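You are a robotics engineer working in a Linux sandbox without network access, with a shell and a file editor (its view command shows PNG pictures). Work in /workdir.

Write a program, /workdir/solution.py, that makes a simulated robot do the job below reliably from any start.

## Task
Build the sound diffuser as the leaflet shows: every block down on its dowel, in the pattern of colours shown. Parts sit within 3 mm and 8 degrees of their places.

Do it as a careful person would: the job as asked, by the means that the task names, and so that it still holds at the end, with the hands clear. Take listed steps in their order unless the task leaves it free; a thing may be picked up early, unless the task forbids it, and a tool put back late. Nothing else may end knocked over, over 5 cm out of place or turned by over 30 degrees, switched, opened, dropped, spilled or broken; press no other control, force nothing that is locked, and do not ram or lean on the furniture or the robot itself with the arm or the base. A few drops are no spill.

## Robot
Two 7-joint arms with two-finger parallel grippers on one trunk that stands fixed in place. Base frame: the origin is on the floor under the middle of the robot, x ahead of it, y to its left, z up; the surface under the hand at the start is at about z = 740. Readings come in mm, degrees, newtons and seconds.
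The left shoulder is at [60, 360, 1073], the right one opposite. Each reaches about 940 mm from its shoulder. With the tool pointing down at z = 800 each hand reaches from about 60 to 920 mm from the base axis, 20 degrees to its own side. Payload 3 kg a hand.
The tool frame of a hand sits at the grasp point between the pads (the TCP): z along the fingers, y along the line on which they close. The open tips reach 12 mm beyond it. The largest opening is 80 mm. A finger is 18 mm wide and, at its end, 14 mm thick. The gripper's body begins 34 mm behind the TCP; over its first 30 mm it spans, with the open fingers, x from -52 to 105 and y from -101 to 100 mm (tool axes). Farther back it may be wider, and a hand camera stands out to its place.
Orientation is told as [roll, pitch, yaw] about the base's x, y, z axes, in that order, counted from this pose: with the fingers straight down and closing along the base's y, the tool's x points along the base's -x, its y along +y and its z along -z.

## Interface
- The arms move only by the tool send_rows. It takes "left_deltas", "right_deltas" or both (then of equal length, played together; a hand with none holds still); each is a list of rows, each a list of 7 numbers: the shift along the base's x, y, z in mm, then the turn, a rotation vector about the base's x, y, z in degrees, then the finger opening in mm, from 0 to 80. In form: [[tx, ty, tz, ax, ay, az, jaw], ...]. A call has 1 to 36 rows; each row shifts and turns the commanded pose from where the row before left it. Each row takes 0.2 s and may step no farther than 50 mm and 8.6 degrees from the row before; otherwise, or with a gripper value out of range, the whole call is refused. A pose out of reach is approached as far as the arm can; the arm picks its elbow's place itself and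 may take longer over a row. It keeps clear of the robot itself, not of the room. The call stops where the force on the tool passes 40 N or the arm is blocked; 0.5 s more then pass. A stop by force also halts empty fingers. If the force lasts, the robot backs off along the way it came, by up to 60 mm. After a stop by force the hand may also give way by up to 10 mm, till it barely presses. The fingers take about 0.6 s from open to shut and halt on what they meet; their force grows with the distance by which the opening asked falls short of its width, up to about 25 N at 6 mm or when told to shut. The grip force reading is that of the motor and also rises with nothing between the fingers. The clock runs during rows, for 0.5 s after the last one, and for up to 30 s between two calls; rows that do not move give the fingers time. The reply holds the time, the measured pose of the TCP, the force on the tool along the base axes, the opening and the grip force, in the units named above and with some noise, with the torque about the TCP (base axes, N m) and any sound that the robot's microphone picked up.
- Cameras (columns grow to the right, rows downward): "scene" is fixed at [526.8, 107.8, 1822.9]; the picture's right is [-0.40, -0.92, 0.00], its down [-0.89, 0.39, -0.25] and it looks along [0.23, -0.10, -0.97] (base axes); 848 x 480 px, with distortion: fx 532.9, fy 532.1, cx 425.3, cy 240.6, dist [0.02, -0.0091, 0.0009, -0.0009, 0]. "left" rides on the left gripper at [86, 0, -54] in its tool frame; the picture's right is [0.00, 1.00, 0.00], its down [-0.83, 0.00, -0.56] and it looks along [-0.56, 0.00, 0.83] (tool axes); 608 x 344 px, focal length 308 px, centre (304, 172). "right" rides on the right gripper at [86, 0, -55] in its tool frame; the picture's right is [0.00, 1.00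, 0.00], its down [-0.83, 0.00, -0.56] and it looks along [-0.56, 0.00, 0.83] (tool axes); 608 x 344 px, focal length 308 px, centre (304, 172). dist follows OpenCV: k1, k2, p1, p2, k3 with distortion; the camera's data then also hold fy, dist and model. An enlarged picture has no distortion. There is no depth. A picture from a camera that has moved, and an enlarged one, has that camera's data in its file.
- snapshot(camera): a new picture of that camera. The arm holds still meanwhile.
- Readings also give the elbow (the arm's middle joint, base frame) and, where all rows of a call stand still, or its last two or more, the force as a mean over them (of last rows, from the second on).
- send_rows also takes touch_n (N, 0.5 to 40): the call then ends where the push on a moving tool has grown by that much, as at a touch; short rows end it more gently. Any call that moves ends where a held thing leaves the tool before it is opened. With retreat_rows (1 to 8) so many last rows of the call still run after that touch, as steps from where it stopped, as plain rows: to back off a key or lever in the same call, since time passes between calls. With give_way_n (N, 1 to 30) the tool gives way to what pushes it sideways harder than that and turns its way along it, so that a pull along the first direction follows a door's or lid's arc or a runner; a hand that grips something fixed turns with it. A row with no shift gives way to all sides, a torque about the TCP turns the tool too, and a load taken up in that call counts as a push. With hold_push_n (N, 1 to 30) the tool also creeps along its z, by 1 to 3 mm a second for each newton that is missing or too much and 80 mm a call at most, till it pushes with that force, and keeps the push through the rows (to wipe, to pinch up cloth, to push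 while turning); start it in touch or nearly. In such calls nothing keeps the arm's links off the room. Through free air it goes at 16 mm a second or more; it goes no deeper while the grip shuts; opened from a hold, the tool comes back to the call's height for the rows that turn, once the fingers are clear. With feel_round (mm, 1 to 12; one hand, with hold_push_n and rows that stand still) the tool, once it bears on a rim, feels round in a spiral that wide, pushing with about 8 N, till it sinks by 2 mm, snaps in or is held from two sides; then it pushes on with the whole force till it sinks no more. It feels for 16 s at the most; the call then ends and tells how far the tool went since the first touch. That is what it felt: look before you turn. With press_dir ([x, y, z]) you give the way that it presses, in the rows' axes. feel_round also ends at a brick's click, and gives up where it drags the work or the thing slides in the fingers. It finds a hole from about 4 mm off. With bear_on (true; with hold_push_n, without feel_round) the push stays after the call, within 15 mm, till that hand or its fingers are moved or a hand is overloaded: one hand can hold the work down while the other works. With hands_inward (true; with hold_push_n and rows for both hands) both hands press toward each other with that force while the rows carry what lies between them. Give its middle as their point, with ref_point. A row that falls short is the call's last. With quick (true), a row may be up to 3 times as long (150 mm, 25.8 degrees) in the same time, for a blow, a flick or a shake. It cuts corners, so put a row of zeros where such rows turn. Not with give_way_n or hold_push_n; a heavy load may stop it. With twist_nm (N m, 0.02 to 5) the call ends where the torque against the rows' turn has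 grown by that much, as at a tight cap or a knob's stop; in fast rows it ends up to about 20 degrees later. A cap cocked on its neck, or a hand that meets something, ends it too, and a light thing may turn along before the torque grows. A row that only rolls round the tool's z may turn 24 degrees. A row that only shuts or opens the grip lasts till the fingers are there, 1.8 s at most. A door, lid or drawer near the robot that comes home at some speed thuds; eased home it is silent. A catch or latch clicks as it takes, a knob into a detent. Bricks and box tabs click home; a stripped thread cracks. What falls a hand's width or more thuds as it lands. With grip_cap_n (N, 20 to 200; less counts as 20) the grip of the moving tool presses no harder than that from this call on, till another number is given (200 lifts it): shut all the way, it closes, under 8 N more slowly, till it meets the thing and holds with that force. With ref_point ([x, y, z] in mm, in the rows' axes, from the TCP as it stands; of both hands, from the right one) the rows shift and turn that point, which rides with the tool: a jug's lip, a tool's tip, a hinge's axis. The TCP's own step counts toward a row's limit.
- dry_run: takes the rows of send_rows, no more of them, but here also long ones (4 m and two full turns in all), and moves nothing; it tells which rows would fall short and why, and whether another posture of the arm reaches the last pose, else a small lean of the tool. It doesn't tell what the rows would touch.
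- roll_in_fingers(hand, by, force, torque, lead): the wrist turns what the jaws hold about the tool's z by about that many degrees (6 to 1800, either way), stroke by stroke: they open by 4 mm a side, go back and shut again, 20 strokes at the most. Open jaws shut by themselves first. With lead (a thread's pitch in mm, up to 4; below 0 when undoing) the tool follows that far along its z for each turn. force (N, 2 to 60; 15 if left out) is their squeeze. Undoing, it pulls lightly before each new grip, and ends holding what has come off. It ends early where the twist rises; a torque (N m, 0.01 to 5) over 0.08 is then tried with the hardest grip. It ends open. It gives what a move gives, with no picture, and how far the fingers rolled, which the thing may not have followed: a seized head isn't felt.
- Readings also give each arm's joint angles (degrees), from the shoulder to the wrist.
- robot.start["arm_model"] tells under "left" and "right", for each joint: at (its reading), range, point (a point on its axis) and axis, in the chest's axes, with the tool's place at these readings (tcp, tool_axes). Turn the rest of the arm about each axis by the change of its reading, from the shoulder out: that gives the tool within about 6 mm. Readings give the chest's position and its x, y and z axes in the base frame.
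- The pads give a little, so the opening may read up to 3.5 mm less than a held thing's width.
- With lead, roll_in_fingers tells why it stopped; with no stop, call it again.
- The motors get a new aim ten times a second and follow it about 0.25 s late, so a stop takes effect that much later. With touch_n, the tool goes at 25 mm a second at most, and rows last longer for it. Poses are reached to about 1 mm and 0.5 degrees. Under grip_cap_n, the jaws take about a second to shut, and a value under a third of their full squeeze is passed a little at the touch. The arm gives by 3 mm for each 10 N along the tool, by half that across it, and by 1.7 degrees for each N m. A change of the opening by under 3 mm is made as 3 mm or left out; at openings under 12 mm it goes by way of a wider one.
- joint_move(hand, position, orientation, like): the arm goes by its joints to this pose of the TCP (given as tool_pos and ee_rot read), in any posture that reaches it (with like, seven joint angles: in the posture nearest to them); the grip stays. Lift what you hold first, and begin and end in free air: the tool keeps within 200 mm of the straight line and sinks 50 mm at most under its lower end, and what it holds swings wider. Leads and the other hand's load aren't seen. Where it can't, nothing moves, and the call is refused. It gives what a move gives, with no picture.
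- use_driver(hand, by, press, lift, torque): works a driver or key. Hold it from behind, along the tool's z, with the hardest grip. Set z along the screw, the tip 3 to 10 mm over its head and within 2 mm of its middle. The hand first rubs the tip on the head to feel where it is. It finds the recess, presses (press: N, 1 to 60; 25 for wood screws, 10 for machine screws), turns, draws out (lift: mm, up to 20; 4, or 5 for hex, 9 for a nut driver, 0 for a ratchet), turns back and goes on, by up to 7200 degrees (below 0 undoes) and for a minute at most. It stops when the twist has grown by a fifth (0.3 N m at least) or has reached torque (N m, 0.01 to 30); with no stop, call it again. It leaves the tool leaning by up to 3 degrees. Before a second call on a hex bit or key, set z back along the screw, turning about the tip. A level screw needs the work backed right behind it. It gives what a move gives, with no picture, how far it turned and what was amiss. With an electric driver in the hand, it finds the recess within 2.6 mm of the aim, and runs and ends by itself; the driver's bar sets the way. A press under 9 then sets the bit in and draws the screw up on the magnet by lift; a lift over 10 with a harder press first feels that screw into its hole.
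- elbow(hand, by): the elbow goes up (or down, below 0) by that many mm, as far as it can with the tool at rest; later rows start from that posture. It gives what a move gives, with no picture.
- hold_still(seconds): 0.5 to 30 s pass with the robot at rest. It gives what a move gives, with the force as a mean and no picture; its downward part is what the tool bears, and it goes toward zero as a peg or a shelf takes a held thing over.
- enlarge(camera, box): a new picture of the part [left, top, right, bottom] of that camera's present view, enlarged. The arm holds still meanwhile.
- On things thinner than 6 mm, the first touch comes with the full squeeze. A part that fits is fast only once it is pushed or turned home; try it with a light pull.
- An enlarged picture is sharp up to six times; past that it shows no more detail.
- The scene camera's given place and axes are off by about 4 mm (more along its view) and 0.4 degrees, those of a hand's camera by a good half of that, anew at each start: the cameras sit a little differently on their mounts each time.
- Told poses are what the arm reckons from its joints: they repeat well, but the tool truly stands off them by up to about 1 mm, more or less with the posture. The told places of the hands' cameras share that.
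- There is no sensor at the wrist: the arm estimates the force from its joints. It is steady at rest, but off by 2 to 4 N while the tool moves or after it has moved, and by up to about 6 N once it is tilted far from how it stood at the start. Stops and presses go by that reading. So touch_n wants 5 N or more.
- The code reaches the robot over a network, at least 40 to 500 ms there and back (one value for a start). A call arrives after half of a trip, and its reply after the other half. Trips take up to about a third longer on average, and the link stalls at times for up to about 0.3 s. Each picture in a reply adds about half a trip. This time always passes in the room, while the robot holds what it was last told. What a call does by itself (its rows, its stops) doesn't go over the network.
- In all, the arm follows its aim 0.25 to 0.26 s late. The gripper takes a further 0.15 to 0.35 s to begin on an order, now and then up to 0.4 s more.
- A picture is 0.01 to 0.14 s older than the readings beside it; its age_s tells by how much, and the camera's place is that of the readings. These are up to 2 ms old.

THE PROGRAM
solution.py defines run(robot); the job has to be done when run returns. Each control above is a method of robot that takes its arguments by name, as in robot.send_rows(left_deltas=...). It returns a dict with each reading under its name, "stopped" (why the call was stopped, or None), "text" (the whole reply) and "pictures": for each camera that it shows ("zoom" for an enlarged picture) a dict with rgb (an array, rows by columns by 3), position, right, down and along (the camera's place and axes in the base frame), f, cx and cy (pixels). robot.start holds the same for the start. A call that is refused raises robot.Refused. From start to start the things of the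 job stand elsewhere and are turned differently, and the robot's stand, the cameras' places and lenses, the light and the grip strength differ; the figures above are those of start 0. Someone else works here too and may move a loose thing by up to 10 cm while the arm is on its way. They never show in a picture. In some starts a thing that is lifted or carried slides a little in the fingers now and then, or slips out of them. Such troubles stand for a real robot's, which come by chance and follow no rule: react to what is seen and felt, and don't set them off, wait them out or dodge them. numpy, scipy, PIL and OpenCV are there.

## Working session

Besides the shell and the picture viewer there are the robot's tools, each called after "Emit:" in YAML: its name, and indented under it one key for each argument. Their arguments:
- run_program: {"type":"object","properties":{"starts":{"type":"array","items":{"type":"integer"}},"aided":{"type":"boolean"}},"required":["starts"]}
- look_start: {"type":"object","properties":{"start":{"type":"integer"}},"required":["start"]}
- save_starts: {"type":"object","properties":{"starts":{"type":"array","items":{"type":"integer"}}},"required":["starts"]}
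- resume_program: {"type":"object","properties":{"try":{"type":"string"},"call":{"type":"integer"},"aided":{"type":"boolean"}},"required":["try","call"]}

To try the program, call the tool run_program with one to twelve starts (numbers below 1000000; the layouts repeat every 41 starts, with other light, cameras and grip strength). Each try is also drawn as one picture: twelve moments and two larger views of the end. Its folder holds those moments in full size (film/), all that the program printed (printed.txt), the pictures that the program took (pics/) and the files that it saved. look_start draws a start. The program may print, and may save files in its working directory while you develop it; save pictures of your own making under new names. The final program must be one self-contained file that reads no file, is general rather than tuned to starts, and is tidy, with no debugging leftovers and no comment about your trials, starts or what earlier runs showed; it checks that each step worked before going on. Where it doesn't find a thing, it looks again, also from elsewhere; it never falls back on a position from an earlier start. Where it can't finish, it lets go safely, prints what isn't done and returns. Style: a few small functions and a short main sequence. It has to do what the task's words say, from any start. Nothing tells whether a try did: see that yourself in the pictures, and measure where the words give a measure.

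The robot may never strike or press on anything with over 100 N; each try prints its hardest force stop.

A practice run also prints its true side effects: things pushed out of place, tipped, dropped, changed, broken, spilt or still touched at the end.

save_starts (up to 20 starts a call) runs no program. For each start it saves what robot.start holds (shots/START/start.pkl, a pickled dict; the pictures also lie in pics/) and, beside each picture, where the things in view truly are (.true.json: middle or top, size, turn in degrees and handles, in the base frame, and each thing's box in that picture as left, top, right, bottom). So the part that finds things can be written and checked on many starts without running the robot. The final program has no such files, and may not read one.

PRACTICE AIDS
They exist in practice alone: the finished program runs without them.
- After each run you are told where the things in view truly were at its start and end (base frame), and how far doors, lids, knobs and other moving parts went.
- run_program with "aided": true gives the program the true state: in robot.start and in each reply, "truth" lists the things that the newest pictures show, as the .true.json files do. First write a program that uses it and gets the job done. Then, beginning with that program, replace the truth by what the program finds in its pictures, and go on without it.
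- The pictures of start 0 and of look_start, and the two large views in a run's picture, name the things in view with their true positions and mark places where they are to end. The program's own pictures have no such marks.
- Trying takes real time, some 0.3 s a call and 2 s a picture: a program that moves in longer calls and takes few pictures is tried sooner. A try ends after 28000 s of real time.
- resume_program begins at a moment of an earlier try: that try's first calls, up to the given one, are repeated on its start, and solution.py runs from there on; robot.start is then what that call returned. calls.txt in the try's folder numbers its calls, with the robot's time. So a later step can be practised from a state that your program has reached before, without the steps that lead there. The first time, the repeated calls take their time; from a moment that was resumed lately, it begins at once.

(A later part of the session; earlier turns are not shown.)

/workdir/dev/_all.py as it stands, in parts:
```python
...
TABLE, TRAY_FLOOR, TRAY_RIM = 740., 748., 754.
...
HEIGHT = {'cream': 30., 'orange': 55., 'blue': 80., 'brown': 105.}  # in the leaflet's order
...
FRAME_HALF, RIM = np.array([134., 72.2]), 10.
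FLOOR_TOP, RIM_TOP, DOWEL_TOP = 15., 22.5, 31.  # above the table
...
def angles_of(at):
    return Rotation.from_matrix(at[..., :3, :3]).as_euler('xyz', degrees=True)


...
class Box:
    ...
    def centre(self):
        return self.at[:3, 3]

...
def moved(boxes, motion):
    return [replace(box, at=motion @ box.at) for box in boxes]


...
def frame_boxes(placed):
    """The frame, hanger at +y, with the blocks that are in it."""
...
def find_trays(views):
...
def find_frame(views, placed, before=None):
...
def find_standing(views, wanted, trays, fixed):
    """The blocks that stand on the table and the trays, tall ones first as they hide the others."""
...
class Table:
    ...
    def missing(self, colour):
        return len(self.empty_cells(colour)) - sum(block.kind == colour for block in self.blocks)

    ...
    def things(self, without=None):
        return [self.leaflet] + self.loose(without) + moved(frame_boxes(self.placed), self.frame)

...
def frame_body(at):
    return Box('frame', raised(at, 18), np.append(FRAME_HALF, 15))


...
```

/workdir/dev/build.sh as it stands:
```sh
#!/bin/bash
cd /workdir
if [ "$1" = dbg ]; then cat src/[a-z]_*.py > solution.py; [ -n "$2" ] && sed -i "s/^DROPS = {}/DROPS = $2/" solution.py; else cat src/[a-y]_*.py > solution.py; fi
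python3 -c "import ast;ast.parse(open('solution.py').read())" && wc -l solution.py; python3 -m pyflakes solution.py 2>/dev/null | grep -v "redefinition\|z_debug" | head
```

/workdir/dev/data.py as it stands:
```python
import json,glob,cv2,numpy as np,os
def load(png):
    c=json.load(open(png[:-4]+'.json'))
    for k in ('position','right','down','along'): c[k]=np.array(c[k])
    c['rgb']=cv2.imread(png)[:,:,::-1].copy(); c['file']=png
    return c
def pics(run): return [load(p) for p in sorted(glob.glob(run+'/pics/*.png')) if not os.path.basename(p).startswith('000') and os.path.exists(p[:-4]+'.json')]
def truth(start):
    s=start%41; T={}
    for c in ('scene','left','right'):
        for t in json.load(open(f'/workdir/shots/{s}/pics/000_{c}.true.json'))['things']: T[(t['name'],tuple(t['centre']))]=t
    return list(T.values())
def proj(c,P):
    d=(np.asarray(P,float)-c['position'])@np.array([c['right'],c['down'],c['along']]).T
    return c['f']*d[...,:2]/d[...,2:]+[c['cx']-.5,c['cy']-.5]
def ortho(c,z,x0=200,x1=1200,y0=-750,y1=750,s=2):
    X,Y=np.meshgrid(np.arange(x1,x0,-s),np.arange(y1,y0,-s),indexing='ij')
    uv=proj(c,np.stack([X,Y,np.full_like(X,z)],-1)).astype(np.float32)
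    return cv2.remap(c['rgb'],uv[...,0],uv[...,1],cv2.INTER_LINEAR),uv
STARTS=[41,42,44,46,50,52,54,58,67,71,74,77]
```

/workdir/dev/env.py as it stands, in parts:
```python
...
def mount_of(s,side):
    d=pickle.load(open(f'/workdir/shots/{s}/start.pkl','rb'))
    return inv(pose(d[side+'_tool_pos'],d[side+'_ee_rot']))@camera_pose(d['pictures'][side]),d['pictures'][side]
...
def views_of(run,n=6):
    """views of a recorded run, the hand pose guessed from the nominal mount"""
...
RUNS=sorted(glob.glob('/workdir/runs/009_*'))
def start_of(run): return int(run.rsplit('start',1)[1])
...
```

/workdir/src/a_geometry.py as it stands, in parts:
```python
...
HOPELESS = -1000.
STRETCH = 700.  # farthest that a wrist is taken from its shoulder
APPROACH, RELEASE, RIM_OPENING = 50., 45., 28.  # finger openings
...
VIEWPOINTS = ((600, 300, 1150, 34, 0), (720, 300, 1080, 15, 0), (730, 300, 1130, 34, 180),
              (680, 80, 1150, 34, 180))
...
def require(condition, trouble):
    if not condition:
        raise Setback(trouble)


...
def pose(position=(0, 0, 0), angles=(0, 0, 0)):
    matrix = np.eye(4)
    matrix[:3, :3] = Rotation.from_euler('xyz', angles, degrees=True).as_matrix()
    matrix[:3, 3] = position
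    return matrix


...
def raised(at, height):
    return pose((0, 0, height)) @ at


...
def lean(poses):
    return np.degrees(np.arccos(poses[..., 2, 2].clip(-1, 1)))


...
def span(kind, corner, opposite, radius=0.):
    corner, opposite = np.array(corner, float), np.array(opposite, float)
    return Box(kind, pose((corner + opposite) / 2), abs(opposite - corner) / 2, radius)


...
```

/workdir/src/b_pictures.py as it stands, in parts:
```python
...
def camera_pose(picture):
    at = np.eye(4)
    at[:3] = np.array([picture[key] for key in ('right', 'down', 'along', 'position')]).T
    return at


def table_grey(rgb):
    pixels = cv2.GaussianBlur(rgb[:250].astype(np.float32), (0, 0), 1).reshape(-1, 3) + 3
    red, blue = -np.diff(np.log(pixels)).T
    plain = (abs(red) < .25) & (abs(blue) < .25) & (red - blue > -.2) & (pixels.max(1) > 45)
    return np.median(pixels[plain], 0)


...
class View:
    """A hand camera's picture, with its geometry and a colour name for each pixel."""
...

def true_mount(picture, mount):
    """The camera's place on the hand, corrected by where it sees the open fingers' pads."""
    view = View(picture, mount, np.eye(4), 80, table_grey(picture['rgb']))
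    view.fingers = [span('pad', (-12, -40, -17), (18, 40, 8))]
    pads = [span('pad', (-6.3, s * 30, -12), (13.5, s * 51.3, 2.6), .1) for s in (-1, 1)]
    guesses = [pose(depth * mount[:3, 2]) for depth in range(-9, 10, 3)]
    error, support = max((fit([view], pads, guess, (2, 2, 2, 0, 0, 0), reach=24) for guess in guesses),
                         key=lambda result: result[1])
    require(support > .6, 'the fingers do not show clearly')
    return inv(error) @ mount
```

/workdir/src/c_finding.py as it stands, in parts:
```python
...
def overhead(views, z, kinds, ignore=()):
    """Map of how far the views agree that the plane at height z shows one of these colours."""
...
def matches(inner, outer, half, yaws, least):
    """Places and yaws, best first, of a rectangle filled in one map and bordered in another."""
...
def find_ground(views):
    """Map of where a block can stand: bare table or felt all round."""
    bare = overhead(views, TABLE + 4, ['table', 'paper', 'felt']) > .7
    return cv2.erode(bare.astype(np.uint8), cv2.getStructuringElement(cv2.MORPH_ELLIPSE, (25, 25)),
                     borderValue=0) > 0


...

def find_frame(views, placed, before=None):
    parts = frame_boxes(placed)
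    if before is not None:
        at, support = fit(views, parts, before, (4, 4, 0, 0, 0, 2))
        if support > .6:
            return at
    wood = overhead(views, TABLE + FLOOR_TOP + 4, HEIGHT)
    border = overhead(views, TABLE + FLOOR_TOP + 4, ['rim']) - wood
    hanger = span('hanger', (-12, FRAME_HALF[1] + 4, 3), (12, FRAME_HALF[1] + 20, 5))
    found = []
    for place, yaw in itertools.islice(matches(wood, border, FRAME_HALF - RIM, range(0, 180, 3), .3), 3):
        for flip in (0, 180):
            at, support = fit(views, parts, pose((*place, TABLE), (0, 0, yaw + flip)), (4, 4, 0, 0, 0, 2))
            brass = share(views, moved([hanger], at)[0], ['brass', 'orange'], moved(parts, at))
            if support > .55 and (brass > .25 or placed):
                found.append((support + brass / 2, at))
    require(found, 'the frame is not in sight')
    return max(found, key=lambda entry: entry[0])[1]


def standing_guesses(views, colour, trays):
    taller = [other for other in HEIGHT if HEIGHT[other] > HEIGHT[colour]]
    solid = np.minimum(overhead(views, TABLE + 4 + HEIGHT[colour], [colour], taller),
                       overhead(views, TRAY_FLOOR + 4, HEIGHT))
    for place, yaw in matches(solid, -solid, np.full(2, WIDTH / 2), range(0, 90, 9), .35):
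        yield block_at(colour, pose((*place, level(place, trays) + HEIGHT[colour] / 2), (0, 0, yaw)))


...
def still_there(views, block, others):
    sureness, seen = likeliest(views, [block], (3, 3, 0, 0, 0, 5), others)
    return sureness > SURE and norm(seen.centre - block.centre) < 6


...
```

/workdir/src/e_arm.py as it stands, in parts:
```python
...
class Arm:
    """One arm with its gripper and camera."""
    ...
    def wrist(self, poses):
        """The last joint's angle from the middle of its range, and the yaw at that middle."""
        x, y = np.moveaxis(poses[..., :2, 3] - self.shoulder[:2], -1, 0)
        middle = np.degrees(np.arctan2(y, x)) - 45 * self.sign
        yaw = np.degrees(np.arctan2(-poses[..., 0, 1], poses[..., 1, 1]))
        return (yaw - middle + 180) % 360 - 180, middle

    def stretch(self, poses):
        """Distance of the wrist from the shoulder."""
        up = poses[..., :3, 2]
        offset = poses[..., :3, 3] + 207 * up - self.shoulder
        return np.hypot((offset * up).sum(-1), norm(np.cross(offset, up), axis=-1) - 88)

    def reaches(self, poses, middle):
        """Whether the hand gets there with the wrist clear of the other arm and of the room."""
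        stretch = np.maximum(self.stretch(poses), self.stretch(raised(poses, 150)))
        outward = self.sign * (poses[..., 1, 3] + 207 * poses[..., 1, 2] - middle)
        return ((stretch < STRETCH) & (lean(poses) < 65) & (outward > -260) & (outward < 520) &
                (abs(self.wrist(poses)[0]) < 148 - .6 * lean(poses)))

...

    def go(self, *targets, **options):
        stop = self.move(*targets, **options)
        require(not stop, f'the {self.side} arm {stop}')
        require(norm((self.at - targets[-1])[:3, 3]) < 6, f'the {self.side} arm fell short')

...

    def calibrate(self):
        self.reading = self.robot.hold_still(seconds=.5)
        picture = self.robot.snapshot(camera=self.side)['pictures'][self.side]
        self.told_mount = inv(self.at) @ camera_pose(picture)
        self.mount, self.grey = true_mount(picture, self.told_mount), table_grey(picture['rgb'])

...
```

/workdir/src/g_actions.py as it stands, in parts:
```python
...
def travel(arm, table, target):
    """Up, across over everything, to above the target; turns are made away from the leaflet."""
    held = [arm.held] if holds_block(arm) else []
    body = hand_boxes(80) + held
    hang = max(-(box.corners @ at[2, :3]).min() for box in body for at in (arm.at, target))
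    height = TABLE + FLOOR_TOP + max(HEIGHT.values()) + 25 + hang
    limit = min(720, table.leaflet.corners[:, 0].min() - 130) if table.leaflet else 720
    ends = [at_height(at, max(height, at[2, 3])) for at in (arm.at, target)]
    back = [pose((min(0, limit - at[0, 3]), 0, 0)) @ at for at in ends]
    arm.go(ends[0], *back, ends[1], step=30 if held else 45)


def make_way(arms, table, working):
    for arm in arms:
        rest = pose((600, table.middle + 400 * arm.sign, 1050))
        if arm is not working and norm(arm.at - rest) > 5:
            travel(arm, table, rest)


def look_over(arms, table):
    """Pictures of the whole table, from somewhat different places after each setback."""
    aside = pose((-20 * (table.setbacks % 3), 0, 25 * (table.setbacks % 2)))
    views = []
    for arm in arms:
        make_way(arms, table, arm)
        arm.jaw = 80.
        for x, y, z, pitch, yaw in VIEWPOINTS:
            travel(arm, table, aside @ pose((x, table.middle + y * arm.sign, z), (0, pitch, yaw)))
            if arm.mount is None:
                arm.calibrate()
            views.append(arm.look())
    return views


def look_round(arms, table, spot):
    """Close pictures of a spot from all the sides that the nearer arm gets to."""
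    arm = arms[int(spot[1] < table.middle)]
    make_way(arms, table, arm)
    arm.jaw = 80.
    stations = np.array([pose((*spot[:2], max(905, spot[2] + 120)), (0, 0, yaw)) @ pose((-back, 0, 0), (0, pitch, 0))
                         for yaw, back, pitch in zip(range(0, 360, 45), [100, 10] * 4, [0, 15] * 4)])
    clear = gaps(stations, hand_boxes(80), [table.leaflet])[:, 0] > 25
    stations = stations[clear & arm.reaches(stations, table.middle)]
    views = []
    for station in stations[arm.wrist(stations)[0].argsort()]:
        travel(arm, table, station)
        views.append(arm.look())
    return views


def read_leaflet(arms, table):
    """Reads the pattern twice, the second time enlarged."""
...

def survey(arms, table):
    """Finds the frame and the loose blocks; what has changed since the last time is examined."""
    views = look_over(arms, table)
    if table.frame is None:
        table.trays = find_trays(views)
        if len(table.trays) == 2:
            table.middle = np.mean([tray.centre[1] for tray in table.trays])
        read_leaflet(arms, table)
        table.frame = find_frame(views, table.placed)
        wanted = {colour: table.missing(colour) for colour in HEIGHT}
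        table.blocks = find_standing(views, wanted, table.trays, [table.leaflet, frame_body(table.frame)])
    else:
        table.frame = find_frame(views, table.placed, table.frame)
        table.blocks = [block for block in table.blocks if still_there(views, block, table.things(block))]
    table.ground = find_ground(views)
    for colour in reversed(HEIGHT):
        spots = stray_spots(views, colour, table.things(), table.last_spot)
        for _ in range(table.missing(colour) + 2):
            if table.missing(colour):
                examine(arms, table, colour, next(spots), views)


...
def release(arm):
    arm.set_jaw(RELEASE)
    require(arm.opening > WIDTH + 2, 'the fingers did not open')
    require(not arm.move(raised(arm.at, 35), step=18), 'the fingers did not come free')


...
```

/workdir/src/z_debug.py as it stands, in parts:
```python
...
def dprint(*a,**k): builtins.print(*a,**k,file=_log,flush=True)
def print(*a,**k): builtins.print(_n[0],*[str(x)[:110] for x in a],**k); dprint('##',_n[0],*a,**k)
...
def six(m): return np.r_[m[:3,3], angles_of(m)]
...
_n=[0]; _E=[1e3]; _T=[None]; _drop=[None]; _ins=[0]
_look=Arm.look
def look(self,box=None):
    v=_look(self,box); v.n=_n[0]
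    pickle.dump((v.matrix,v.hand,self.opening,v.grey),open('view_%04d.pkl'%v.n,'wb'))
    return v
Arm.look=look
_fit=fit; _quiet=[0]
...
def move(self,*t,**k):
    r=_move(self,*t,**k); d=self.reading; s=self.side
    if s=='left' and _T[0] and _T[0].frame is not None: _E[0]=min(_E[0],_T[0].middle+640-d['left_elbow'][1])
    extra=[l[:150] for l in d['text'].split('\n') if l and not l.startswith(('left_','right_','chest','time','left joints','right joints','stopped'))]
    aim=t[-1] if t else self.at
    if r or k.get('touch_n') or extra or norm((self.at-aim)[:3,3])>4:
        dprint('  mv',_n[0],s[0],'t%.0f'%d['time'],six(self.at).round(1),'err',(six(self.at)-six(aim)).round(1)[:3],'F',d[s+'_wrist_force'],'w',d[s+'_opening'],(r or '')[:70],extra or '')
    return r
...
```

View /workdir/runs/015_start4/film.png

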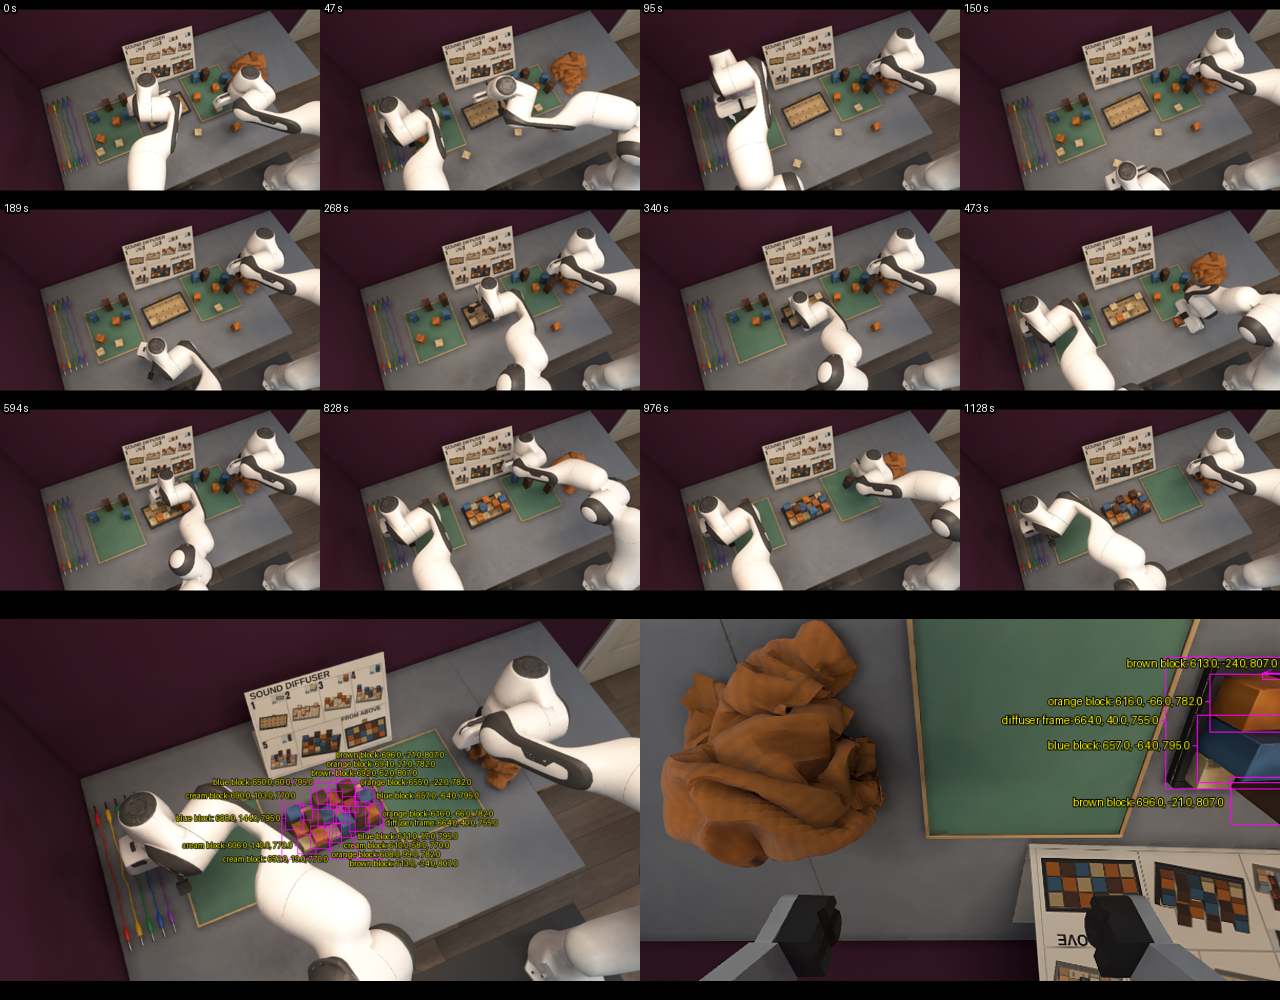

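```bash
cd /workdir && python3 - <<'E'
def sub(f,a,b):
    s=open(f).read(); assert s.count(a)==1,(f,a,s.count(a)); open(f,'w').write(s.replace(a,b))
f='src/b_pictures.py'
s=open(f).read()
a=s.index("def true_mount(")
s=s[:a]+'''def true_mount(pictures, mount, grey):
    """The camera's place on the hand, corrected by where it sees the open fingers' pads."""
    views = [View(picture, mount, np.eye(4), 80, grey) for picture in pictures]
    for view in views:
        view.fingers = [span('pad', (-12, -40, -17), (18, 40, 8))]
    pads = [span('pad', (-6.3, s * 30, -12), (13.5, s * 51.3, 2.6), .1) for s in (-1, 1)]
    guesses = [pose(depth * mount[:3, 2]) for depth in range(-9, 10, 3)]
    error, support = max((fit(views, pads, guess, (2, 2, 2, 0, 0, 0), reach=24) for guess in guesses),
                         key=lambda result: result[1])
    require(support > .5, 'the fingers do not show clearly')
    return inv(error) @ mount
'''
open(f,'w').write(s)
f='src/e_arm.py'
s=open(f).read()
a=s.index("    def calibrate(self):")
s=s[:a]+'''    def picture(self, box=None):
        if box:
            return self.robot.enlarge(camera=self.side, box=box)['pictures']['zoom']
        return self.robot.snapshot(camera=self.side)['pictures'][self.side]

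    def calibrate(self, pictures):
        self.reading = self.robot.hold_still(seconds=.5)
        self.told_mount = inv(self.at) @ camera_pose(self.picture())
        self.grey = table_grey(pictures[0]['rgb'])
        self.mount = true_mount(pictures, self.told_mount, self.grey)

    def view(self, picture):
        hand = camera_pose(picture) @ inv(self.told_mount)
        return View(picture, hand @ self.mount, hand, self.opening, self.grey)

    def look(self, box=None):
        return self.view(self.picture(box))
'''
open(f,'w').write(s)
sub(f,'''        stretch = np.maximum(self.stretch(poses), self.stretch(raised(poses, 150)))
''','''        stretch = np.array([self.stretch(poses), self.stretch(raised(poses, 150))])
''')
sub(f,'''        return ((stretch < STRETCH) & (lean(poses) < 65) & (outward > -260) & (outward < 520) &
                (abs(self.wrist(poses)[0]) < 148 - .6 * lean(poses)))''','''        return (((stretch > FOLDED) & (stretch < STRETCH)).all(0) & (outward > -260) & (outward < 520) &
                (lean(poses) < 65) & (abs(self.wrist(poses)[0]) < 148 - .6 * lean(poses)))''')
sub(f,'''    def go(self, *targets, **options):''','''    def go(self, *targets, slack=6, **options):''')
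sub(f,'''[:3, 3]) < 6, f'the''','''[:3, 3]) < slack, f'the''')
sub('src/a_geometry.py','''STRETCH = 700.  # farthest that a wrist is taken from its shoulder''','''FOLDED, STRETCH = 185., 700.  # nearest and farthest that a wrist is taken from its shoulder''')
f='src/g_actions.py'
sub(f,'''step=30 if held else 45)''','''step=30 if held else 45, slack=80)''')
sub(f,'''    require(not arm.move(raised(arm.at, 35), step=18), 'the fingers did not come free')''','''    arm.go(raised(arm.at, 35), step=18, slack=15)''')
sub(f,'''        arm.jaw = 80.
        for x, y, z, pitch, yaw in VIEWPOINTS:
            travel(arm, table, aside @ pose((x, table.middle + y * arm.sign, z), (0, pitch, yaw)))
            if arm.mount is None:
                arm.calibrate()
            views.append(arm.look())
''','''        arm.jaw, pictures = 80., []
        for x, y, z, pitch, yaw in VIEWPOINTS:
            travel(arm, table, aside @ pose((x, table.middle + y * arm.sign, z), (0, pitch, yaw)))
            pictures.append(arm.picture())
        if arm.mount is None:
            arm.calibrate(pictures)
        views += map(arm.view, pictures)
''')
f='src/z_debug.py'
sub(f,'''_look=Arm.look
def look(self,box=None):
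    v=_look(self,box); v.n=_n[0]
''','''_picture=Arm.picture
def picture(self,box=None):
    p=dict(_picture(self,box)); p['n']=_n[0]; return p
Arm.picture=picture
_tm=true_mount
def true_mount(pictures,mount,grey):
    m=_tm(pictures,mount,grey); dprint('MOUNT',_n[0],six(mount),(inv(mount)@m)[:3,3]); return m
_view=Arm.view
def view(self,p):
    v=_view(self,p); v.n=p['n']
''')
sub(f,'''Arm.look=look''','''Arm.view=view''')
E
sed -i 's/fix\[side\]=true_mount(c,nominal); grey\[side\]=table_grey(c\[.rgb.\])/grey[side]=table_grey(c["rgb"]); fix[side]=true_mount([p for p in P[:n] if side in p["file"]],nominal,grey[side])/' dev/env.py
cat > dev/t_pads.py <<'E'
exec(open('/workdir/dev/env.py').read())
_fit=fit; S=[]
def fit(*a,**k):
    r=_fit(*a,**k); S.append((r[1],r[0][:3,3])); return r
for run in sorted(glob.glob('runs/01[45]*'))+RUNS:
    P=pics(run)
    for side in ('left','right'):
        cs=[c for c in P if side in c['file']]; cs=cs[1:5] if '/01' in run else cs[:3]
        nominal=mount_of(start_of(run),side)[0] if start_of(run)<40 else pose((-85.68,0,54.31),(145.78,0,90))
        S.clear(); m=true_mount(cs,nominal,table_grey(cs[0]['rgb'])); best=max(S,key=lambda r:r[0])
        print(run[-9:],side[0],(inv(nominal)@m)[:3,3],'%.2f'%best[0],sum(norm(p-best[1])<.6 for _,p in S),'%.2f'%max([s for s,p in S if norm(p-best[1])>1.5]+[0]),end='   ')
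    print()
E
python3 dev/t_pads.py; cat dev/t_find.py
```

```text
14_start2 l [2.2  2.91 2.37] 0.97 4 0.70   14_start2 r [2.83 1.83 0.71] 0.97 5 0.70   
14_start3 l [-0.26 -1.27 -5.26] 0.97 5 0.63   14_start3 r [-0.66 -0.36 -0.71] 0.96 6 0.65   
15_start3 l [-0.26 -1.27 -5.25] 0.96 5 0.63   15_start3 r [-0.67 -0.36 -0.71] 0.96 6 0.62   
15_start4 l [-1.79  1.7  -0.39] 0.96 5 0.58   15_start4 r [-1.04 -1.96 -0.23] 0.96 6 0.65   
15_start5 l [-0.81 -0.4  -6.42] 0.94 4 0.70   15_start5 r [ 0.96 -3.    0.88] 0.97 6 0.78   
15_start6 l [-1.28 -1.02 -2.71] 0.73 5 0.65   15_start6 r [-1.78 -1.67  0.54] 0.96 6 0.71   
_start101 l [-1.    0.59 -2.28] 0.88 5 0.63   _start101 r [1.97 0.29 1.97] 1.00 4 0.64   
_start106 l [-0.49  0.34  0.09] 0.96 5 0.59   _start106 r [ 0.61  0.15 -0.63] 1.00 6 0.53   
_start108 l [-3.93 -0.58 -3.36] 0.98 4 0.55   _start108 r [-1.49 -2.08  0.73] 0.93 5 0.70   
_start110 l [-0.41 -0.22  3.28] 0.99 5 0.51   _start110 r [-0.24  1.62 -2.17] 0.98 6 0.55   
_start112 l [-0.8 -1.8 -4.4] 0.96 5 0.64   _start112 r [1.11 0.43 0.81] 0.91 6 0.57   
_start115 l [ 0.73 -4.07 -1.96] 0.98 5 0.68   _start115 r [ 0.74  0.11 -6.24] 0.95 4 0.64   
_start118 l [ 0.6  -0.93 -0.22] 0.98 7 0.00   _start118 r [-2.03 -0.87 -0.09] 0.98 5 0.61   
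9_start82 l [ 0.55  1.32 -2.9 ] 0.99 5 0.51   9_start82 r [-0.3  -0.77  2.39] 1.00 6 0.48   
9_start85 l [ 0.1   1.17 -4.47] 0.97 5 0.63   9_start85 r [-0.62 -0.5  -4.94] 0.96 5 0.49   
9_start89 l [ 1.57  2.61 -4.92] 0.99 5 0.52   9_start89 r [-0.56  0.64  0.41] 0.97 5 0.47   
9_start91 l [-1.2   0.12 -0.23] 0.98 5 0.57   9_start91 r [-1.7  -2.93 -1.46] 0.95 6 0.66   
9_start94 l [-0.14 -0.79  0.67] 0.97 7 0.00   9_start94 r [ 0.44  1.62 -0.04] 0.98 6 0.51   
from env import *
for run in RUNS:
    t0=time.time(); V=views_of(run); T=truth(start_of(run)); t1=time.time()
    trays=find_trays(V); F=find_frame(V,{}); t2=time.time()
    f=[t for t in T if 'frame' in t['name']][0]; Ft=pose((*f['centre'][:2],740),(0,0,f['yaw']))@pose((0,-11.8,0),(0,0,0))
    print(start_of(run),[(2*t.half[:2]).round() for t in trays],(inv(Ft)@F)[:2,3],angles_of(inv(Ft)@F)[2].round(1))
    fixed=[Box('frame',raised(F,15),np.append(FRAME_HALF,15))]
    B=find_standing(V,dict(cream=5,orange=5,blue=4,brown=4),trays,fixed); E=[]
    for t in T:
        if 'block' in t['name']:
            b=min((b for b in B if b.kind in t['name']),key=lambda b:norm(b.centre-t['centre']))
            E.append([*(b.centre-t['centre']),(angles_of(b.at)[2]-t['yaw']+45)%90-45])
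    print('    ',abs(np.array(E)).max(0),np.std(E,0),'%.1f %.1f %.1f'%(t1-t0,t2-t1,time.time()-t2))
```

```bash
cd /workdir && cat > dev/t_find.py <<'E'
exec(open('/workdir/dev/env.py').read())
_lk=likeliest; L=[]
def likeliest(*a):
    r=_lk(*a); L.append(r); return r
def survey_views(run):
    if '/009' in run: return views_of(run)
    P=pics(run); out=[]
    for side in ('left','right'):
        cs=[c for c in P if side in c['file']]; cs=cs[1:5] if '/014' in run or '/015' in run else cs[:4]
        nominal=mount_of(start_of(run),side)[0]; g=table_grey(cs[0]['rgb']); m=true_mount(cs,nominal,g)
        for c in cs:
            hand=camera_pose(c)@inv(nominal); out.append(View(c,hand@m,hand,80,g))
    return out
if __name__=='__main__':
  for run in RUNS+sorted(glob.glob('runs/015*')):
    V=survey_views(run); T=truth(start_of(run))
    trays=find_trays(V); F=find_frame(V,{}); L.clear()
    B=find_standing(V,dict(cream=5,orange=5,blue=4,brown=4),trays,[frame_body(F)]); E=[]
    for t in T:
        if 'block' in t['name']:
            b=min((b for b in B if b.kind in t['name']),key=lambda b:norm(b.centre-t['centre']))
            E.append([*(b.centre-t['centre']),(angles_of(b.at)[2]-t['yaw']+45)%90-45])
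    print(start_of(run),len(trays),len(B),abs(np.array(E)).max(0),'true',np.sort([s for s,b in L if b in B])[[0,1,9]],'false',np.sort([0,0]+[s for s,b in L if b not in B])[-2:])
E
time python3 dev/t_find.py
```

```text
101 2 18 [2.53 2.97 0.5  4.99] true [0.63 0.63 0.73] false [0.31 0.34]
106 2 18 [3.17 3.83 0.5  5.1 ] true [0.5  0.53 0.71] false [0.25 0.26]
108 2 18 [0.69 1.57 0.5  3.07] true [0.64 0.67 0.8 ] false [0.26 0.29]
110 2 18 [2.31 3.45 0.5  4.  ] true [0.6  0.64 0.84] false [0.22 0.23]
112 2 18 [1.92 2.57 0.5  6.1 ] true [0.5  0.58 0.72] false [0.24 0.27]
115 2 18 [127.83  15.87   8.     5.65] true [0.49 0.52 0.77] false [0.35 0.48]
118 2 18 [2.44 1.99 0.5  2.94] true [0.62 0.62 0.77] false [0.24 0.33]
82 2 18 [3.25 1.49 0.5  7.35] true [0.51 0.52 0.7 ] false [0.28 0.28]
85 2 18 [2.69 1.79 0.5  3.3 ] true [0.58 0.59 0.78] false [0.25 0.26]
89 2 18 [0.58 3.4  0.5  6.17] true [0.42 0.51 0.78] false [0.38 0.41]
91 2 18 [1.83 1.64 0.5  1.84] true [0.5  0.63 0.82] false [0.24 0.24]
94 2 18 [2.86 1.88 0.5  2.89] true [0.46 0.56 0.68] false [0.27 0.3 ]
3 2 18 [1.53 1.21 0.5  1.94] true [0.68 0.69 0.86] false [0.28 0.47]
4 2 18 [2.74 2.93 0.5  7.72] true [0.44 0.46 0.56] false [0.36 0.4 ]
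5 2 18 [7.81 3.08 0.5  5.93] true [0.48 0.5  0.69] false [0.21 0.23]
6 2 18 [2.11 2.62 0.5  3.78] true [0.44 0.46 0.68] false [0.22 0.31]
real	6m15.118s
user	7m20.834s
sys	0m19.916s
```

```bash
cd /workdir && nproc && cat > dev/t_align.py <<'E'
import os; os.environ['OMP_NUM_THREADS']='1'; os.environ['OPENBLAS_NUM_THREADS']='1'
exec(open('/workdir/dev/env.py').read()); cv2.setNumThreads(1)
_lk=likeliest; L=[]
def likeliest(*a):
    r=_lk(*a); L.append(r); return r
def setup(run):
    P=pics(run); out=[]
    for side in ('left','right'):
        cs=[c for c in P if side in c['file']]; cs=cs[:3] if '/009' in run else cs[1:5] if '/014' in run or '/015' in run else cs[:4]
        nominal=pose((-85.68,0,54.31),(145.78,0,90)) if '/009' in run else mount_of(start_of(run),side)[0]
        g=table_grey(cs[0]['rgb']); out.append([cs,nominal,g,true_mount(cs,nominal,g)])
    return out
def mk(a):
    cs,nominal,g,m=a
    return [View(c,camera_pose(c)@inv(nominal)@m,camera_pose(c)@inv(nominal),80,g) for c in cs]
def report(run,V,F):
    T=truth(start_of(run)); trays=find_trays(V); L.clear()
    B=find_standing(V,dict(cream=5,orange=5,blue=4,brown=4),trays,[frame_body(F)]); E=[]
    for t in T:
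        if 'block' in t['name']:
            b=min((b for b in B if b.kind in t['name']),key=lambda b:norm(b.centre-t['centre']))
            E.append([*(b.centre-t['centre'])[:2],(angles_of(b.at)[2]-t['yaw']+45)%90-45])
    return B,'%d %s true %s false %s'%(len(B),abs(np.array(E)).max(0).round(1),np.sort([s for s,b in L if b in B])[[0,1,9]],np.sort([0,0]+[s for s,b in L if b not in B])[-2:])
def one(run):
    A=setup(run); V=mk(A[0])+mk(A[1]); F=find_frame(V,{}); txt=''
    for it in range(3):
        parts=moved(frame_boxes({}),F)
        for a in A:
            R=[fit([v],moved(parts,inv(v.hand)),v.hand,(0,0,0,.4,.4,.4)) for v in mk(a)]
            T=[angles_of(inv(v.hand)@r[0]) for v,r in zip(mk(a),R) if r[1]>.6]
            a[3]=inv(pose(angles=np.mean(T,0)))@a[3]
            if it==0 or it==2: txt+=' %d %s'%(len(T),np.mean(T,0))
            if it==2: txt+=' sd %s'%np.std(T,0)
        V=mk(A[0])+mk(A[1]); F=find_frame(V,{},F)
    return '%d %s\n    %s'%(start_of(run),txt,report(run,V,F)[1])
if __name__=='__main__':
    from multiprocessing import Pool
    for r in Pool(os.cpu_count()).imap(one,RUNS[1:2]+RUNS[4:6]+RUNS[7:8]+RUNS[9:10]+sorted(glob.glob('runs/015*'))[1:]): print(r,flush=True)
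E
time python3 dev/t_align.py
```

```text
2
106  3 [-0.03  0.   -0.04] 3 [ 0.27 -0.19  0.24] 3 [-0.01  0.02 -0.02] sd [0.05 0.03 0.04] 3 [-0.    0.01 -0.02] sd [0.01 0.08 0.05]
    18 [2.5 2.7 3.5] true [0.59 0.67 0.8 ] false [0.26 0.31]
112  3 [-0.14  0.08  0.24] 3 [0.06 0.04 0.01] 3 [ 0.   -0.    0.04] sd [0.04 0.04 0.09] 3 [0.   0.03 0.04] sd [0.07 0.25 0.09]
    18 [2.7 1.6 3.5] true [0.58 0.59 0.75] false [0.22 0.28]
115  3 [-0.02 -0.11  0.03] 3 [-0.14  0.22  0.01] 3 [0. 0. 0.] sd [0.01 0.02 0.02] 3 [ 0.01  0.   -0.  ] sd [0.05 0.01 0.03]
    18 [2.1 1.  2. ] true [0.52 0.55 0.8 ] false [0.37 0.38]
82  3 [0.16 0.33 0.16] 3 [ 0.02 -0.01 -0.04] 3 [ 0.   -0.01  0.01] sd [0.05 0.01 0.03] 3 [-0.   -0.    0.01] sd [0.04 0.01 0.  ]
    18 [0.8 1.5 2.6] true [0.49 0.61 0.87] false [0.27 0.28]
89  3 [0.04 0.02 0.01] 3 [-0.25  0.05 -0.09] 3 [ 0.01  0.01 -0.01] sd [0.05 0.05 0.01] 3 [ 0.01 -0.   -0.01] sd [0.02 0.   0.01]
    18 [0.8 1.  2.6] true [0.48 0.52 0.85] false [0.36 0.37]
4  4 [0.29 0.01 0.14] 4 [ 0.31  0.34 -0.06] 4 [-0.01  0.    0.02] sd [0.01 0.03 0.01] 4 [-0.01 -0.    0.02] sd [0.05 0.02 0.07]
    18 [1.1 2.2 1.1] true [0.55 0.58 0.85] false [0.4  0.47]
5  4 [0.07 0.2  0.11] 4 [0.17 0.21 0.21] 4 [ 0.  0. -0.] sd [0.07 0.04 0.08] 4 [-0.   -0.    0.01] sd [0.04 0.03 0.03]
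    18 [1.3 1.6 3.9] true [0.61 0.65 0.84] false [0.18 0.22]
6  4 [ 0.34 -0.08  0.08] 4 [0.01 0.24 0.12] 4 [ 0.01 -0.01 -0.04] sd [0.06 0.08 0.02] 4 [ 0.01  0.01 -0.03] sd [0.19 0.15 0.19]
    18 [1.2 4.3 2.9] true [0.45 0.48 0.76] false [0.23 0.28]
real	3m4.741s
user	5m31.636s
sys	0m19.768s
```

```bash
cd /workdir && python3 - <<'E'
def sub(f,a,b):
    s=open(f).read(); assert s.count(a)==1,(f,a,s.count(a)); open(f,'w').write(s.replace(a,b))
sub('src/c_finding.py','''def standing_guesses(''','''def aim_error(views):
    """A camera's turn about the TCP, from how its pictures from opposite sides differ on the frame."""
    parts, turns = moved(frame_boxes({}), find_frame(views, {})), []
    for view in views:
        at, support = fit([view], moved(parts, inv(view.hand)), view.hand, (0, 0, 0, .4, .4, .4))
        if support > .6:
            turns.append(angles_of(inv(view.hand) @ at))
    return pose(angles=np.mean(turns, 0)) if len(turns) > 2 else np.eye(4)


def standing_guesses(''')
sub('src/e_arm.py','''    def calibrate(self, pictures):
''','''    def calibrate(self, pictures):
        """Finds how the camera sits on the hand: its place by the fingers, its aim by the frame."""
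''')
sub('src/e_arm.py','''self.told_mount, self.grey)

    def view''','''self.told_mount, self.grey)
        for _ in range(2):
            self.mount = inv(aim_error([self.view(picture) for picture in pictures])) @ self.mount

    def view''')
sub('src/z_debug.py','''_view=Arm.view''','''_ae=aim_error
def aim_error(views):
    _quiet[0]+=1; r=_ae(views); _quiet[0]-=1; dprint('AIM',angles_of(r)); return r
_view=Arm.view''')
E
cat > dev/t_align2.py <<'E'
exec(open('/workdir/dev/t_align.py').read().split("if __name__")[0])
def one(run):
    A=setup(run); txt=''
    for a in A:
        for it in range(3):
            e=aim_error(mk(a)); txt+=' %s'%angles_of(e)
            if it<2: a[3]=inv(e)@a[3]
    V=mk(A[0])+mk(A[1]); F=find_frame(V,{})
    return '%d %s\n    %s'%(start_of(run),txt,report(run,V,F)[1])
from multiprocessing import Pool
for r in Pool(2).imap(one,RUNS[5:6]+sorted(glob.glob('runs/015*'))[1:]): print(r,flush=True)
E
time python3 dev/t_align2.py
```

```text
115  [ 0.01 -0.01  0.01] [ 0.01 -0.01 -0.  ] [ 0.01 -0.01 -0.  ] [-0.01  0.03  0.05] [-0.01  0.02  0.03] [-0.    0.01  0.02]
    18 [128.6  16.1   5.3] true [0.48 0.55 0.79] false [0.37 0.47]multiprocessing.pool.RemoteTraceback: 
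"""
Traceback (most recent call last):
  File "/workdir/dev/t_align2.py", line 6, in one
    e=aim_error(mk(a)); txt+=' %s'%angles_of(e)
  File "/workdir/dev/_all.py", line 471, in aim_error
    parts, turns = moved(frame_boxes({}), find_frame(views, {})), []
                                          ~~~~~~~~~~^^^^^^^^^^^
  File "/workdir/dev/_all.py", line 465, in find_frame
    require(found, 'the frame is not in sight')
    ~~~~~~~^^^^^^^^^^^^^^^^^^^^^^^^^^^^^^^^^^^^
  File "/workdir/dev/_all.py", line 58, in require
    raise Setback(trouble)
Setback: the frame is not in sight
"""

The above exception was the direct cause of the following exception:

Traceback (most recent call last):
  File "/workdir/dev/t_align2.py", line 11, in <module>
    for r in Pool(2).imap(one,RUNS[5:6]+sorted(glob.glob('runs/015*'))[1:]): print(r,flush=True)
             ~~~~~~~~~~~~^^^^^^^^^^^^^^^^^^^^^^^^^^^^^^^^^^^^^^^^^^^^^^^^^^
Setback: the frame is not in sight

real	1m4.362s
user	2m2.132s
sys	0m2.922s
```

```bash
cd /workdir && python3 - <<'E'
def sub(f,a,b):
    s=open(f).read(); assert s.count(a)==1,(f,a,s.count(a)); open(f,'w').write(s.replace(a,b))
sub('src/c_finding.py','''def aim_error(views):
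    """A camera's turn about the TCP, from how its pictures from opposite sides differ on the frame."""
    parts, turns = moved(frame_boxes({}), find_frame(views, {})), []
    for view in views:
        at, support = fit([view], moved(parts, inv(view.hand)), view.hand, (0, 0, 0, .4, .4, .4))
''','''def aim_error(views, frame):
    """A camera's turn about the TCP, from how its pictures from opposite sides miss the frame."""
    turns = []
    for view in views:
        parts = moved(frame_boxes({}), inv(view.hand) @ frame)
        at, support = fit([view], parts, view.hand, (0, 0, 0, .4, .4, .4))
''')
f='src/e_arm.py'
s=open(f).read()
a=s.index("    def calibrate(self, pictures):"); b=s.index("    def view(self")
s=s[:a]+'''    def find_mount(self, pictures):
        self.reading = self.robot.hold_still(seconds=.5)
        self.told_mount = inv(self.at) @ camera_pose(self.picture())
        self.grey = table_grey(pictures[0]['rgb'])
        self.mount = true_mount(pictures, self.told_mount, self.grey)

'''+s[b:]
open(f,'w').write(s)
f='src/g_actions.py'
s=open(f).read()
a=s.index("def look_over("); b=s.index("def look_round(")
s=s[:a]+'''def views_of(pictures):
    return [arm.view(picture) for arm in pictures for picture in pictures[arm]]


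def calibrate(pictures):
    """Finds how each camera sits on its hand: its place by the fingers, its aim by the frame."""
    for arm in pictures:
        arm.find_mount(pictures[arm])
    for _ in range(2):
        frame = find_frame(views_of(pictures), {})
        for arm in pictures:
            arm.mount = inv(aim_error([*map(arm.view, pictures[arm])], frame)) @ arm.mount


def look_over(arms, table):
    """Pictures of the whole table by each arm, from somewhat different places after each setback."""
    aside = pose((-20 * (table.setbacks % 3), 0, 25 * (table.setbacks % 2)))
    pictures = {}
    for arm in arms:
        make_way(arms, table, arm)
        arm.jaw, pictures[arm] = 80., []
        for x, y, z, pitch, yaw in VIEWPOINTS:
            travel(arm, table, aside @ pose((x, table.middle + y * arm.sign, z), (0, pitch, yaw)))
            pictures[arm].append(arm.picture())
    return pictures


'''+s[b:]
a=s.index("def survey("); b=s.index("    table.ground = find_ground(views)")
s=s[:a]+'''def first_survey(arms, table):
    pictures = look_over(arms, table)
    calibrate(pictures)
    views = views_of(pictures)
    table.trays = find_trays(views)
    if len(table.trays) == 2:
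        table.middle = np.mean([tray.centre[1] for tray in table.trays])
    read_leaflet(arms, table)
    table.frame = find_frame(views, {})
    wanted = {colour: table.missing(colour) for colour in HEIGHT}
    table.blocks = find_standing(views, wanted, table.trays, [table.leaflet, frame_body(table.frame)])
    return views


def survey(arms, table):
    """Finds the frame and the loose blocks; what has changed since the last time is examined."""
    if table.frame is None:
        views = first_survey(arms, table)
    else:
        views = views_of(look_over(arms, table))
        table.frame = find_frame(views, table.placed, table.frame)
        table.blocks = [block for block in table.blocks if still_there(views, block, table.things(block))]
'''+s[b:]
open(f,'w').write(s)
sub('src/z_debug.py','''def aim_error(views):
    _quiet[0]+=1; r=_ae(views);''','''def aim_error(views,frame):
    _quiet[0]+=1; r=_ae(views,frame);''')
E
cat > dev/t_frame.py <<'E'
exec(open('/workdir/dev/t_align.py').read().split("if __name__")[0])
_fit=fit; _sh=share; log=[]
def fit(views,parts,*a,**k):
    r=_fit(views,parts,*a,**k)
    if parts[0].kind=='floor': log.append('(%.0f %.0f %.0f) %.2f'%(*six(r[0])[[0,1,5]],r[1]))
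    return r
def share(*a):
    r=_sh(*a); log.append('b%.2f;'%r); return r
def one(run):
    A=setup(run); V=mk(A[0])+mk(A[1]); log.clear()
    try: find_frame(V,{})
    except Setback: log.append('FAIL')
    return '%d '%start_of(run)+' '.join(log)
from multiprocessing import Pool
for r in Pool(2).imap(one,RUNS+sorted(glob.glob('runs/01[45]*'))): print(r,flush=True)
E
time python3 dev/t_frame.py
```

```text
101 (780 123 118) 0.90 b0.99; (780 123 -62) 0.89 b0.00; (761 158 118) 0.65 b0.00; (761 158 -62) 0.65 b0.00; (799 86 118) 0.59 b0.00; (799 86 -62) 0.60 b0.00;
106 (765 72 52) 0.81 b0.00; (765 72 -128) 0.81 b0.99; (752 55 52) 0.60 b0.00; (752 55 -128) 0.60 b0.27; (788 101 52) 0.61 b0.00; (788 101 -128) 0.61 b0.00;
108 (768 5 174) 0.94 b0.99; (768 5 -6) 0.94 b0.00; (809 0 174) 0.72 b0.00; (809 0 -6) 0.72 b0.00; (728 9 174) 0.71 b0.00; (728 9 -6) 0.71 b0.00;
110 (739 69 26) 0.97 b0.79; (739 69 -154) 0.97 b0.00; (542 -676 91) 0.09 b0.00; (542 -676 -89) 0.09 b0.00; (776 87 26) 0.69 b0.00; (776 87 -154) 0.69 b0.00;
112 (813 76 93) 0.77 b1.00; (813 76 -87) 0.79 b0.00; (812 91 93) 0.46 b0.45; (812 90 -87) 0.48 b0.00; (816 36 93) 0.50 b0.00; (816 36 -87) 0.51 b0.00;
115 (665 -84 164) 0.91 b0.47; (665 -84 -16) 0.91 b0.00; (625 -72 164) 0.65 b0.00; (625 -72 -16) 0.64 b0.00; (704 -95 164) 0.62 b0.00; (704 -95 -16) 0.61 b0.00;
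118 (762 145 174) 0.98 b0.00; (762 145 -6) 0.97 b0.99; (802 141 174) 0.72 b0.00; (802 141 -6) 0.72 b0.00; (720 149 174) 0.68 b0.00; (720 149 -6) 0.68 b0.00;
82 (794 -54 50) 0.64 b0.99; (794 -54 -130) 0.65 b0.00; (776 -82 50) 0.37 b0.00; (775 -80 -131) 0.37 b0.00; (821 -23 50) 0.40 b0.00; (819 -31 -130) 0.38 b0.00;
85 (794 61 68) 0.87 b0.89; (794 61 -112) 0.87 b0.00; (803 81 68) 0.63 b0.20; (802 81 -112) 0.63 b0.00; (779 22 68) 0.63 b0.00; (779 22 -112) 0.63 b0.00;
89 (723 5 -1) 0.75 b0.86; (723 5 179) 0.75 b0.00; (763 4 -1) 0.51 b0.00; (763 4 179) 0.51 b0.00; (681 5 -1) 0.49 b0.00; (681 5 179) 0.50 b0.00;
91 (779 -47 74) 0.96 b0.00; (779 -47 -106) 0.97 b0.99; (768 -86 74) 0.67 b0.00; (768 -86 -106) 0.67 b0.00; (791 -7 74) 0.68 b0.00; (791 -7 -106) 0.67 b0.00;
94 (721 82 89) 0.65 b0.00; (721 82 -91) 0.65 b0.93; (548 -672 90) 0.24 b0.00; (548 -672 -90) 0.23 b0.00; (555 -656 90) 0.18 b0.00; (555 -656 -90) 0.18 b0.00;
2 (759 22 102) 0.88 b0.00; (759 22 -78) 0.89 b0.95; (762 3 102) 0.60 b0.00; (762 3 -78) 0.60 b0.33; (755 39 102) 0.64 b0.00; (755 39 -78) 0.64 b0.47;
3 (797 61 68) 0.93 b0.99; (797 61 -112) 0.93 b0.00; (804 79 68) 0.64 b0.32; (804 78 -112) 0.63 b0.00; (781 23 68) 0.62 b0.00; (781 23 -112) 0.62 b0.00;
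3 (797 61 68) 0.93 b1.00; (797 61 -112) 0.93 b0.00; (804 78 68) 0.63 b0.34; (804 78 -112) 0.62 b0.00; (781 23 68) 0.61 b0.00; (781 23 -112) 0.61 b0.00;
4 (651 40 94) 0.57 b0.00; (651 36 -86) 0.57 b1.00; (659 -534 2) 0.25 b0.00; (659 -534 -178) 0.25 b1.00; (650 55 94) 0.43 b0.00; (650 55 -86) 0.43 b0.51;
5 (667 -40 22) 0.66 b0.00; (667 -40 -158) 0.65 b0.95; (705 -24 22) 0.46 b0.00; (705 -24 -158) 0.43 b0.00; (637 -52 22) 0.42 b0.00; (637 -52 -158) 0.42 b0.00;
6 (673 65 119) 0.56 b0.00; (673 65 -61) 0.56 b0.99; (278 -688 1) 0.18 b0.00; (278 -688 -179) 0.19 b0.00; (315 -687 0) 0.29 b0.00; (315 -687 -180) 0.28 b0.00;
real	1m40.564s
user	3m3.633s
sys	0m11.515s
```

```bash
cd /workdir && python3 - <<'E'
f='src/c_finding.py'
s=open(f).read()
a=s.index("def find_frame("); b=s.index("def aim_error(")
s=s[:a]+'''def find_frame(views, placed, *guesses):
    """The frame's pose; its brass hanger tells which way round it lies."""
    wood = overhead(views, TABLE + FLOOR_TOP + 4, HEIGHT)
    border = overhead(views, TABLE + FLOOR_TOP + 4, ['rim']) - wood
    for place, yaw in itertools.islice(matches(wood, border, FRAME_HALF - RIM, range(0, 180, 3), .3), 3):
        guesses += tuple(pose((*place, TABLE), (0, 0, yaw + flip)) for flip in (0, 180))
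    hanger = span('hanger', (-12, FRAME_HALF[1] + 4, 3), (12, FRAME_HALF[1] + 20, 5))
    parts, found = frame_boxes(placed), []
    for guess in guesses:
        at, support = fit(views, parts, guess, (4, 4, 0, 0, 0, 2))
        brass = share(views, moved([hanger], at)[0], ['brass', 'orange'], moved(parts, at))
        if support > .4 and (brass > .25 or placed):
            found.append((support + brass / 3, at))
    require(found, 'the frame is not in sight')
    return max(found, key=lambda entry: entry[0])[1]


'''+s[b:]
open(f,'w').write(s)
f='src/z_debug.py'
s=open(f).read()
s=s.replace('''_view=Arm.view''','''_ff=find_frame
def find_frame(views,placed,*g):
    r=_ff(views,placed,*g); dprint('FRAME',six(r)[[0,1,5]],'%.2f'%_fit(views,frame_boxes(placed),r,(1,1,0,0,0,.5))[1]); return r
_view=Arm.view''')
open(f,'w').write(s)
E
dev/build.sh dbg '{2:0.97, 9:0.9, 15:0.97, 19:0.95}'
```

```text
1403 solution.py
```

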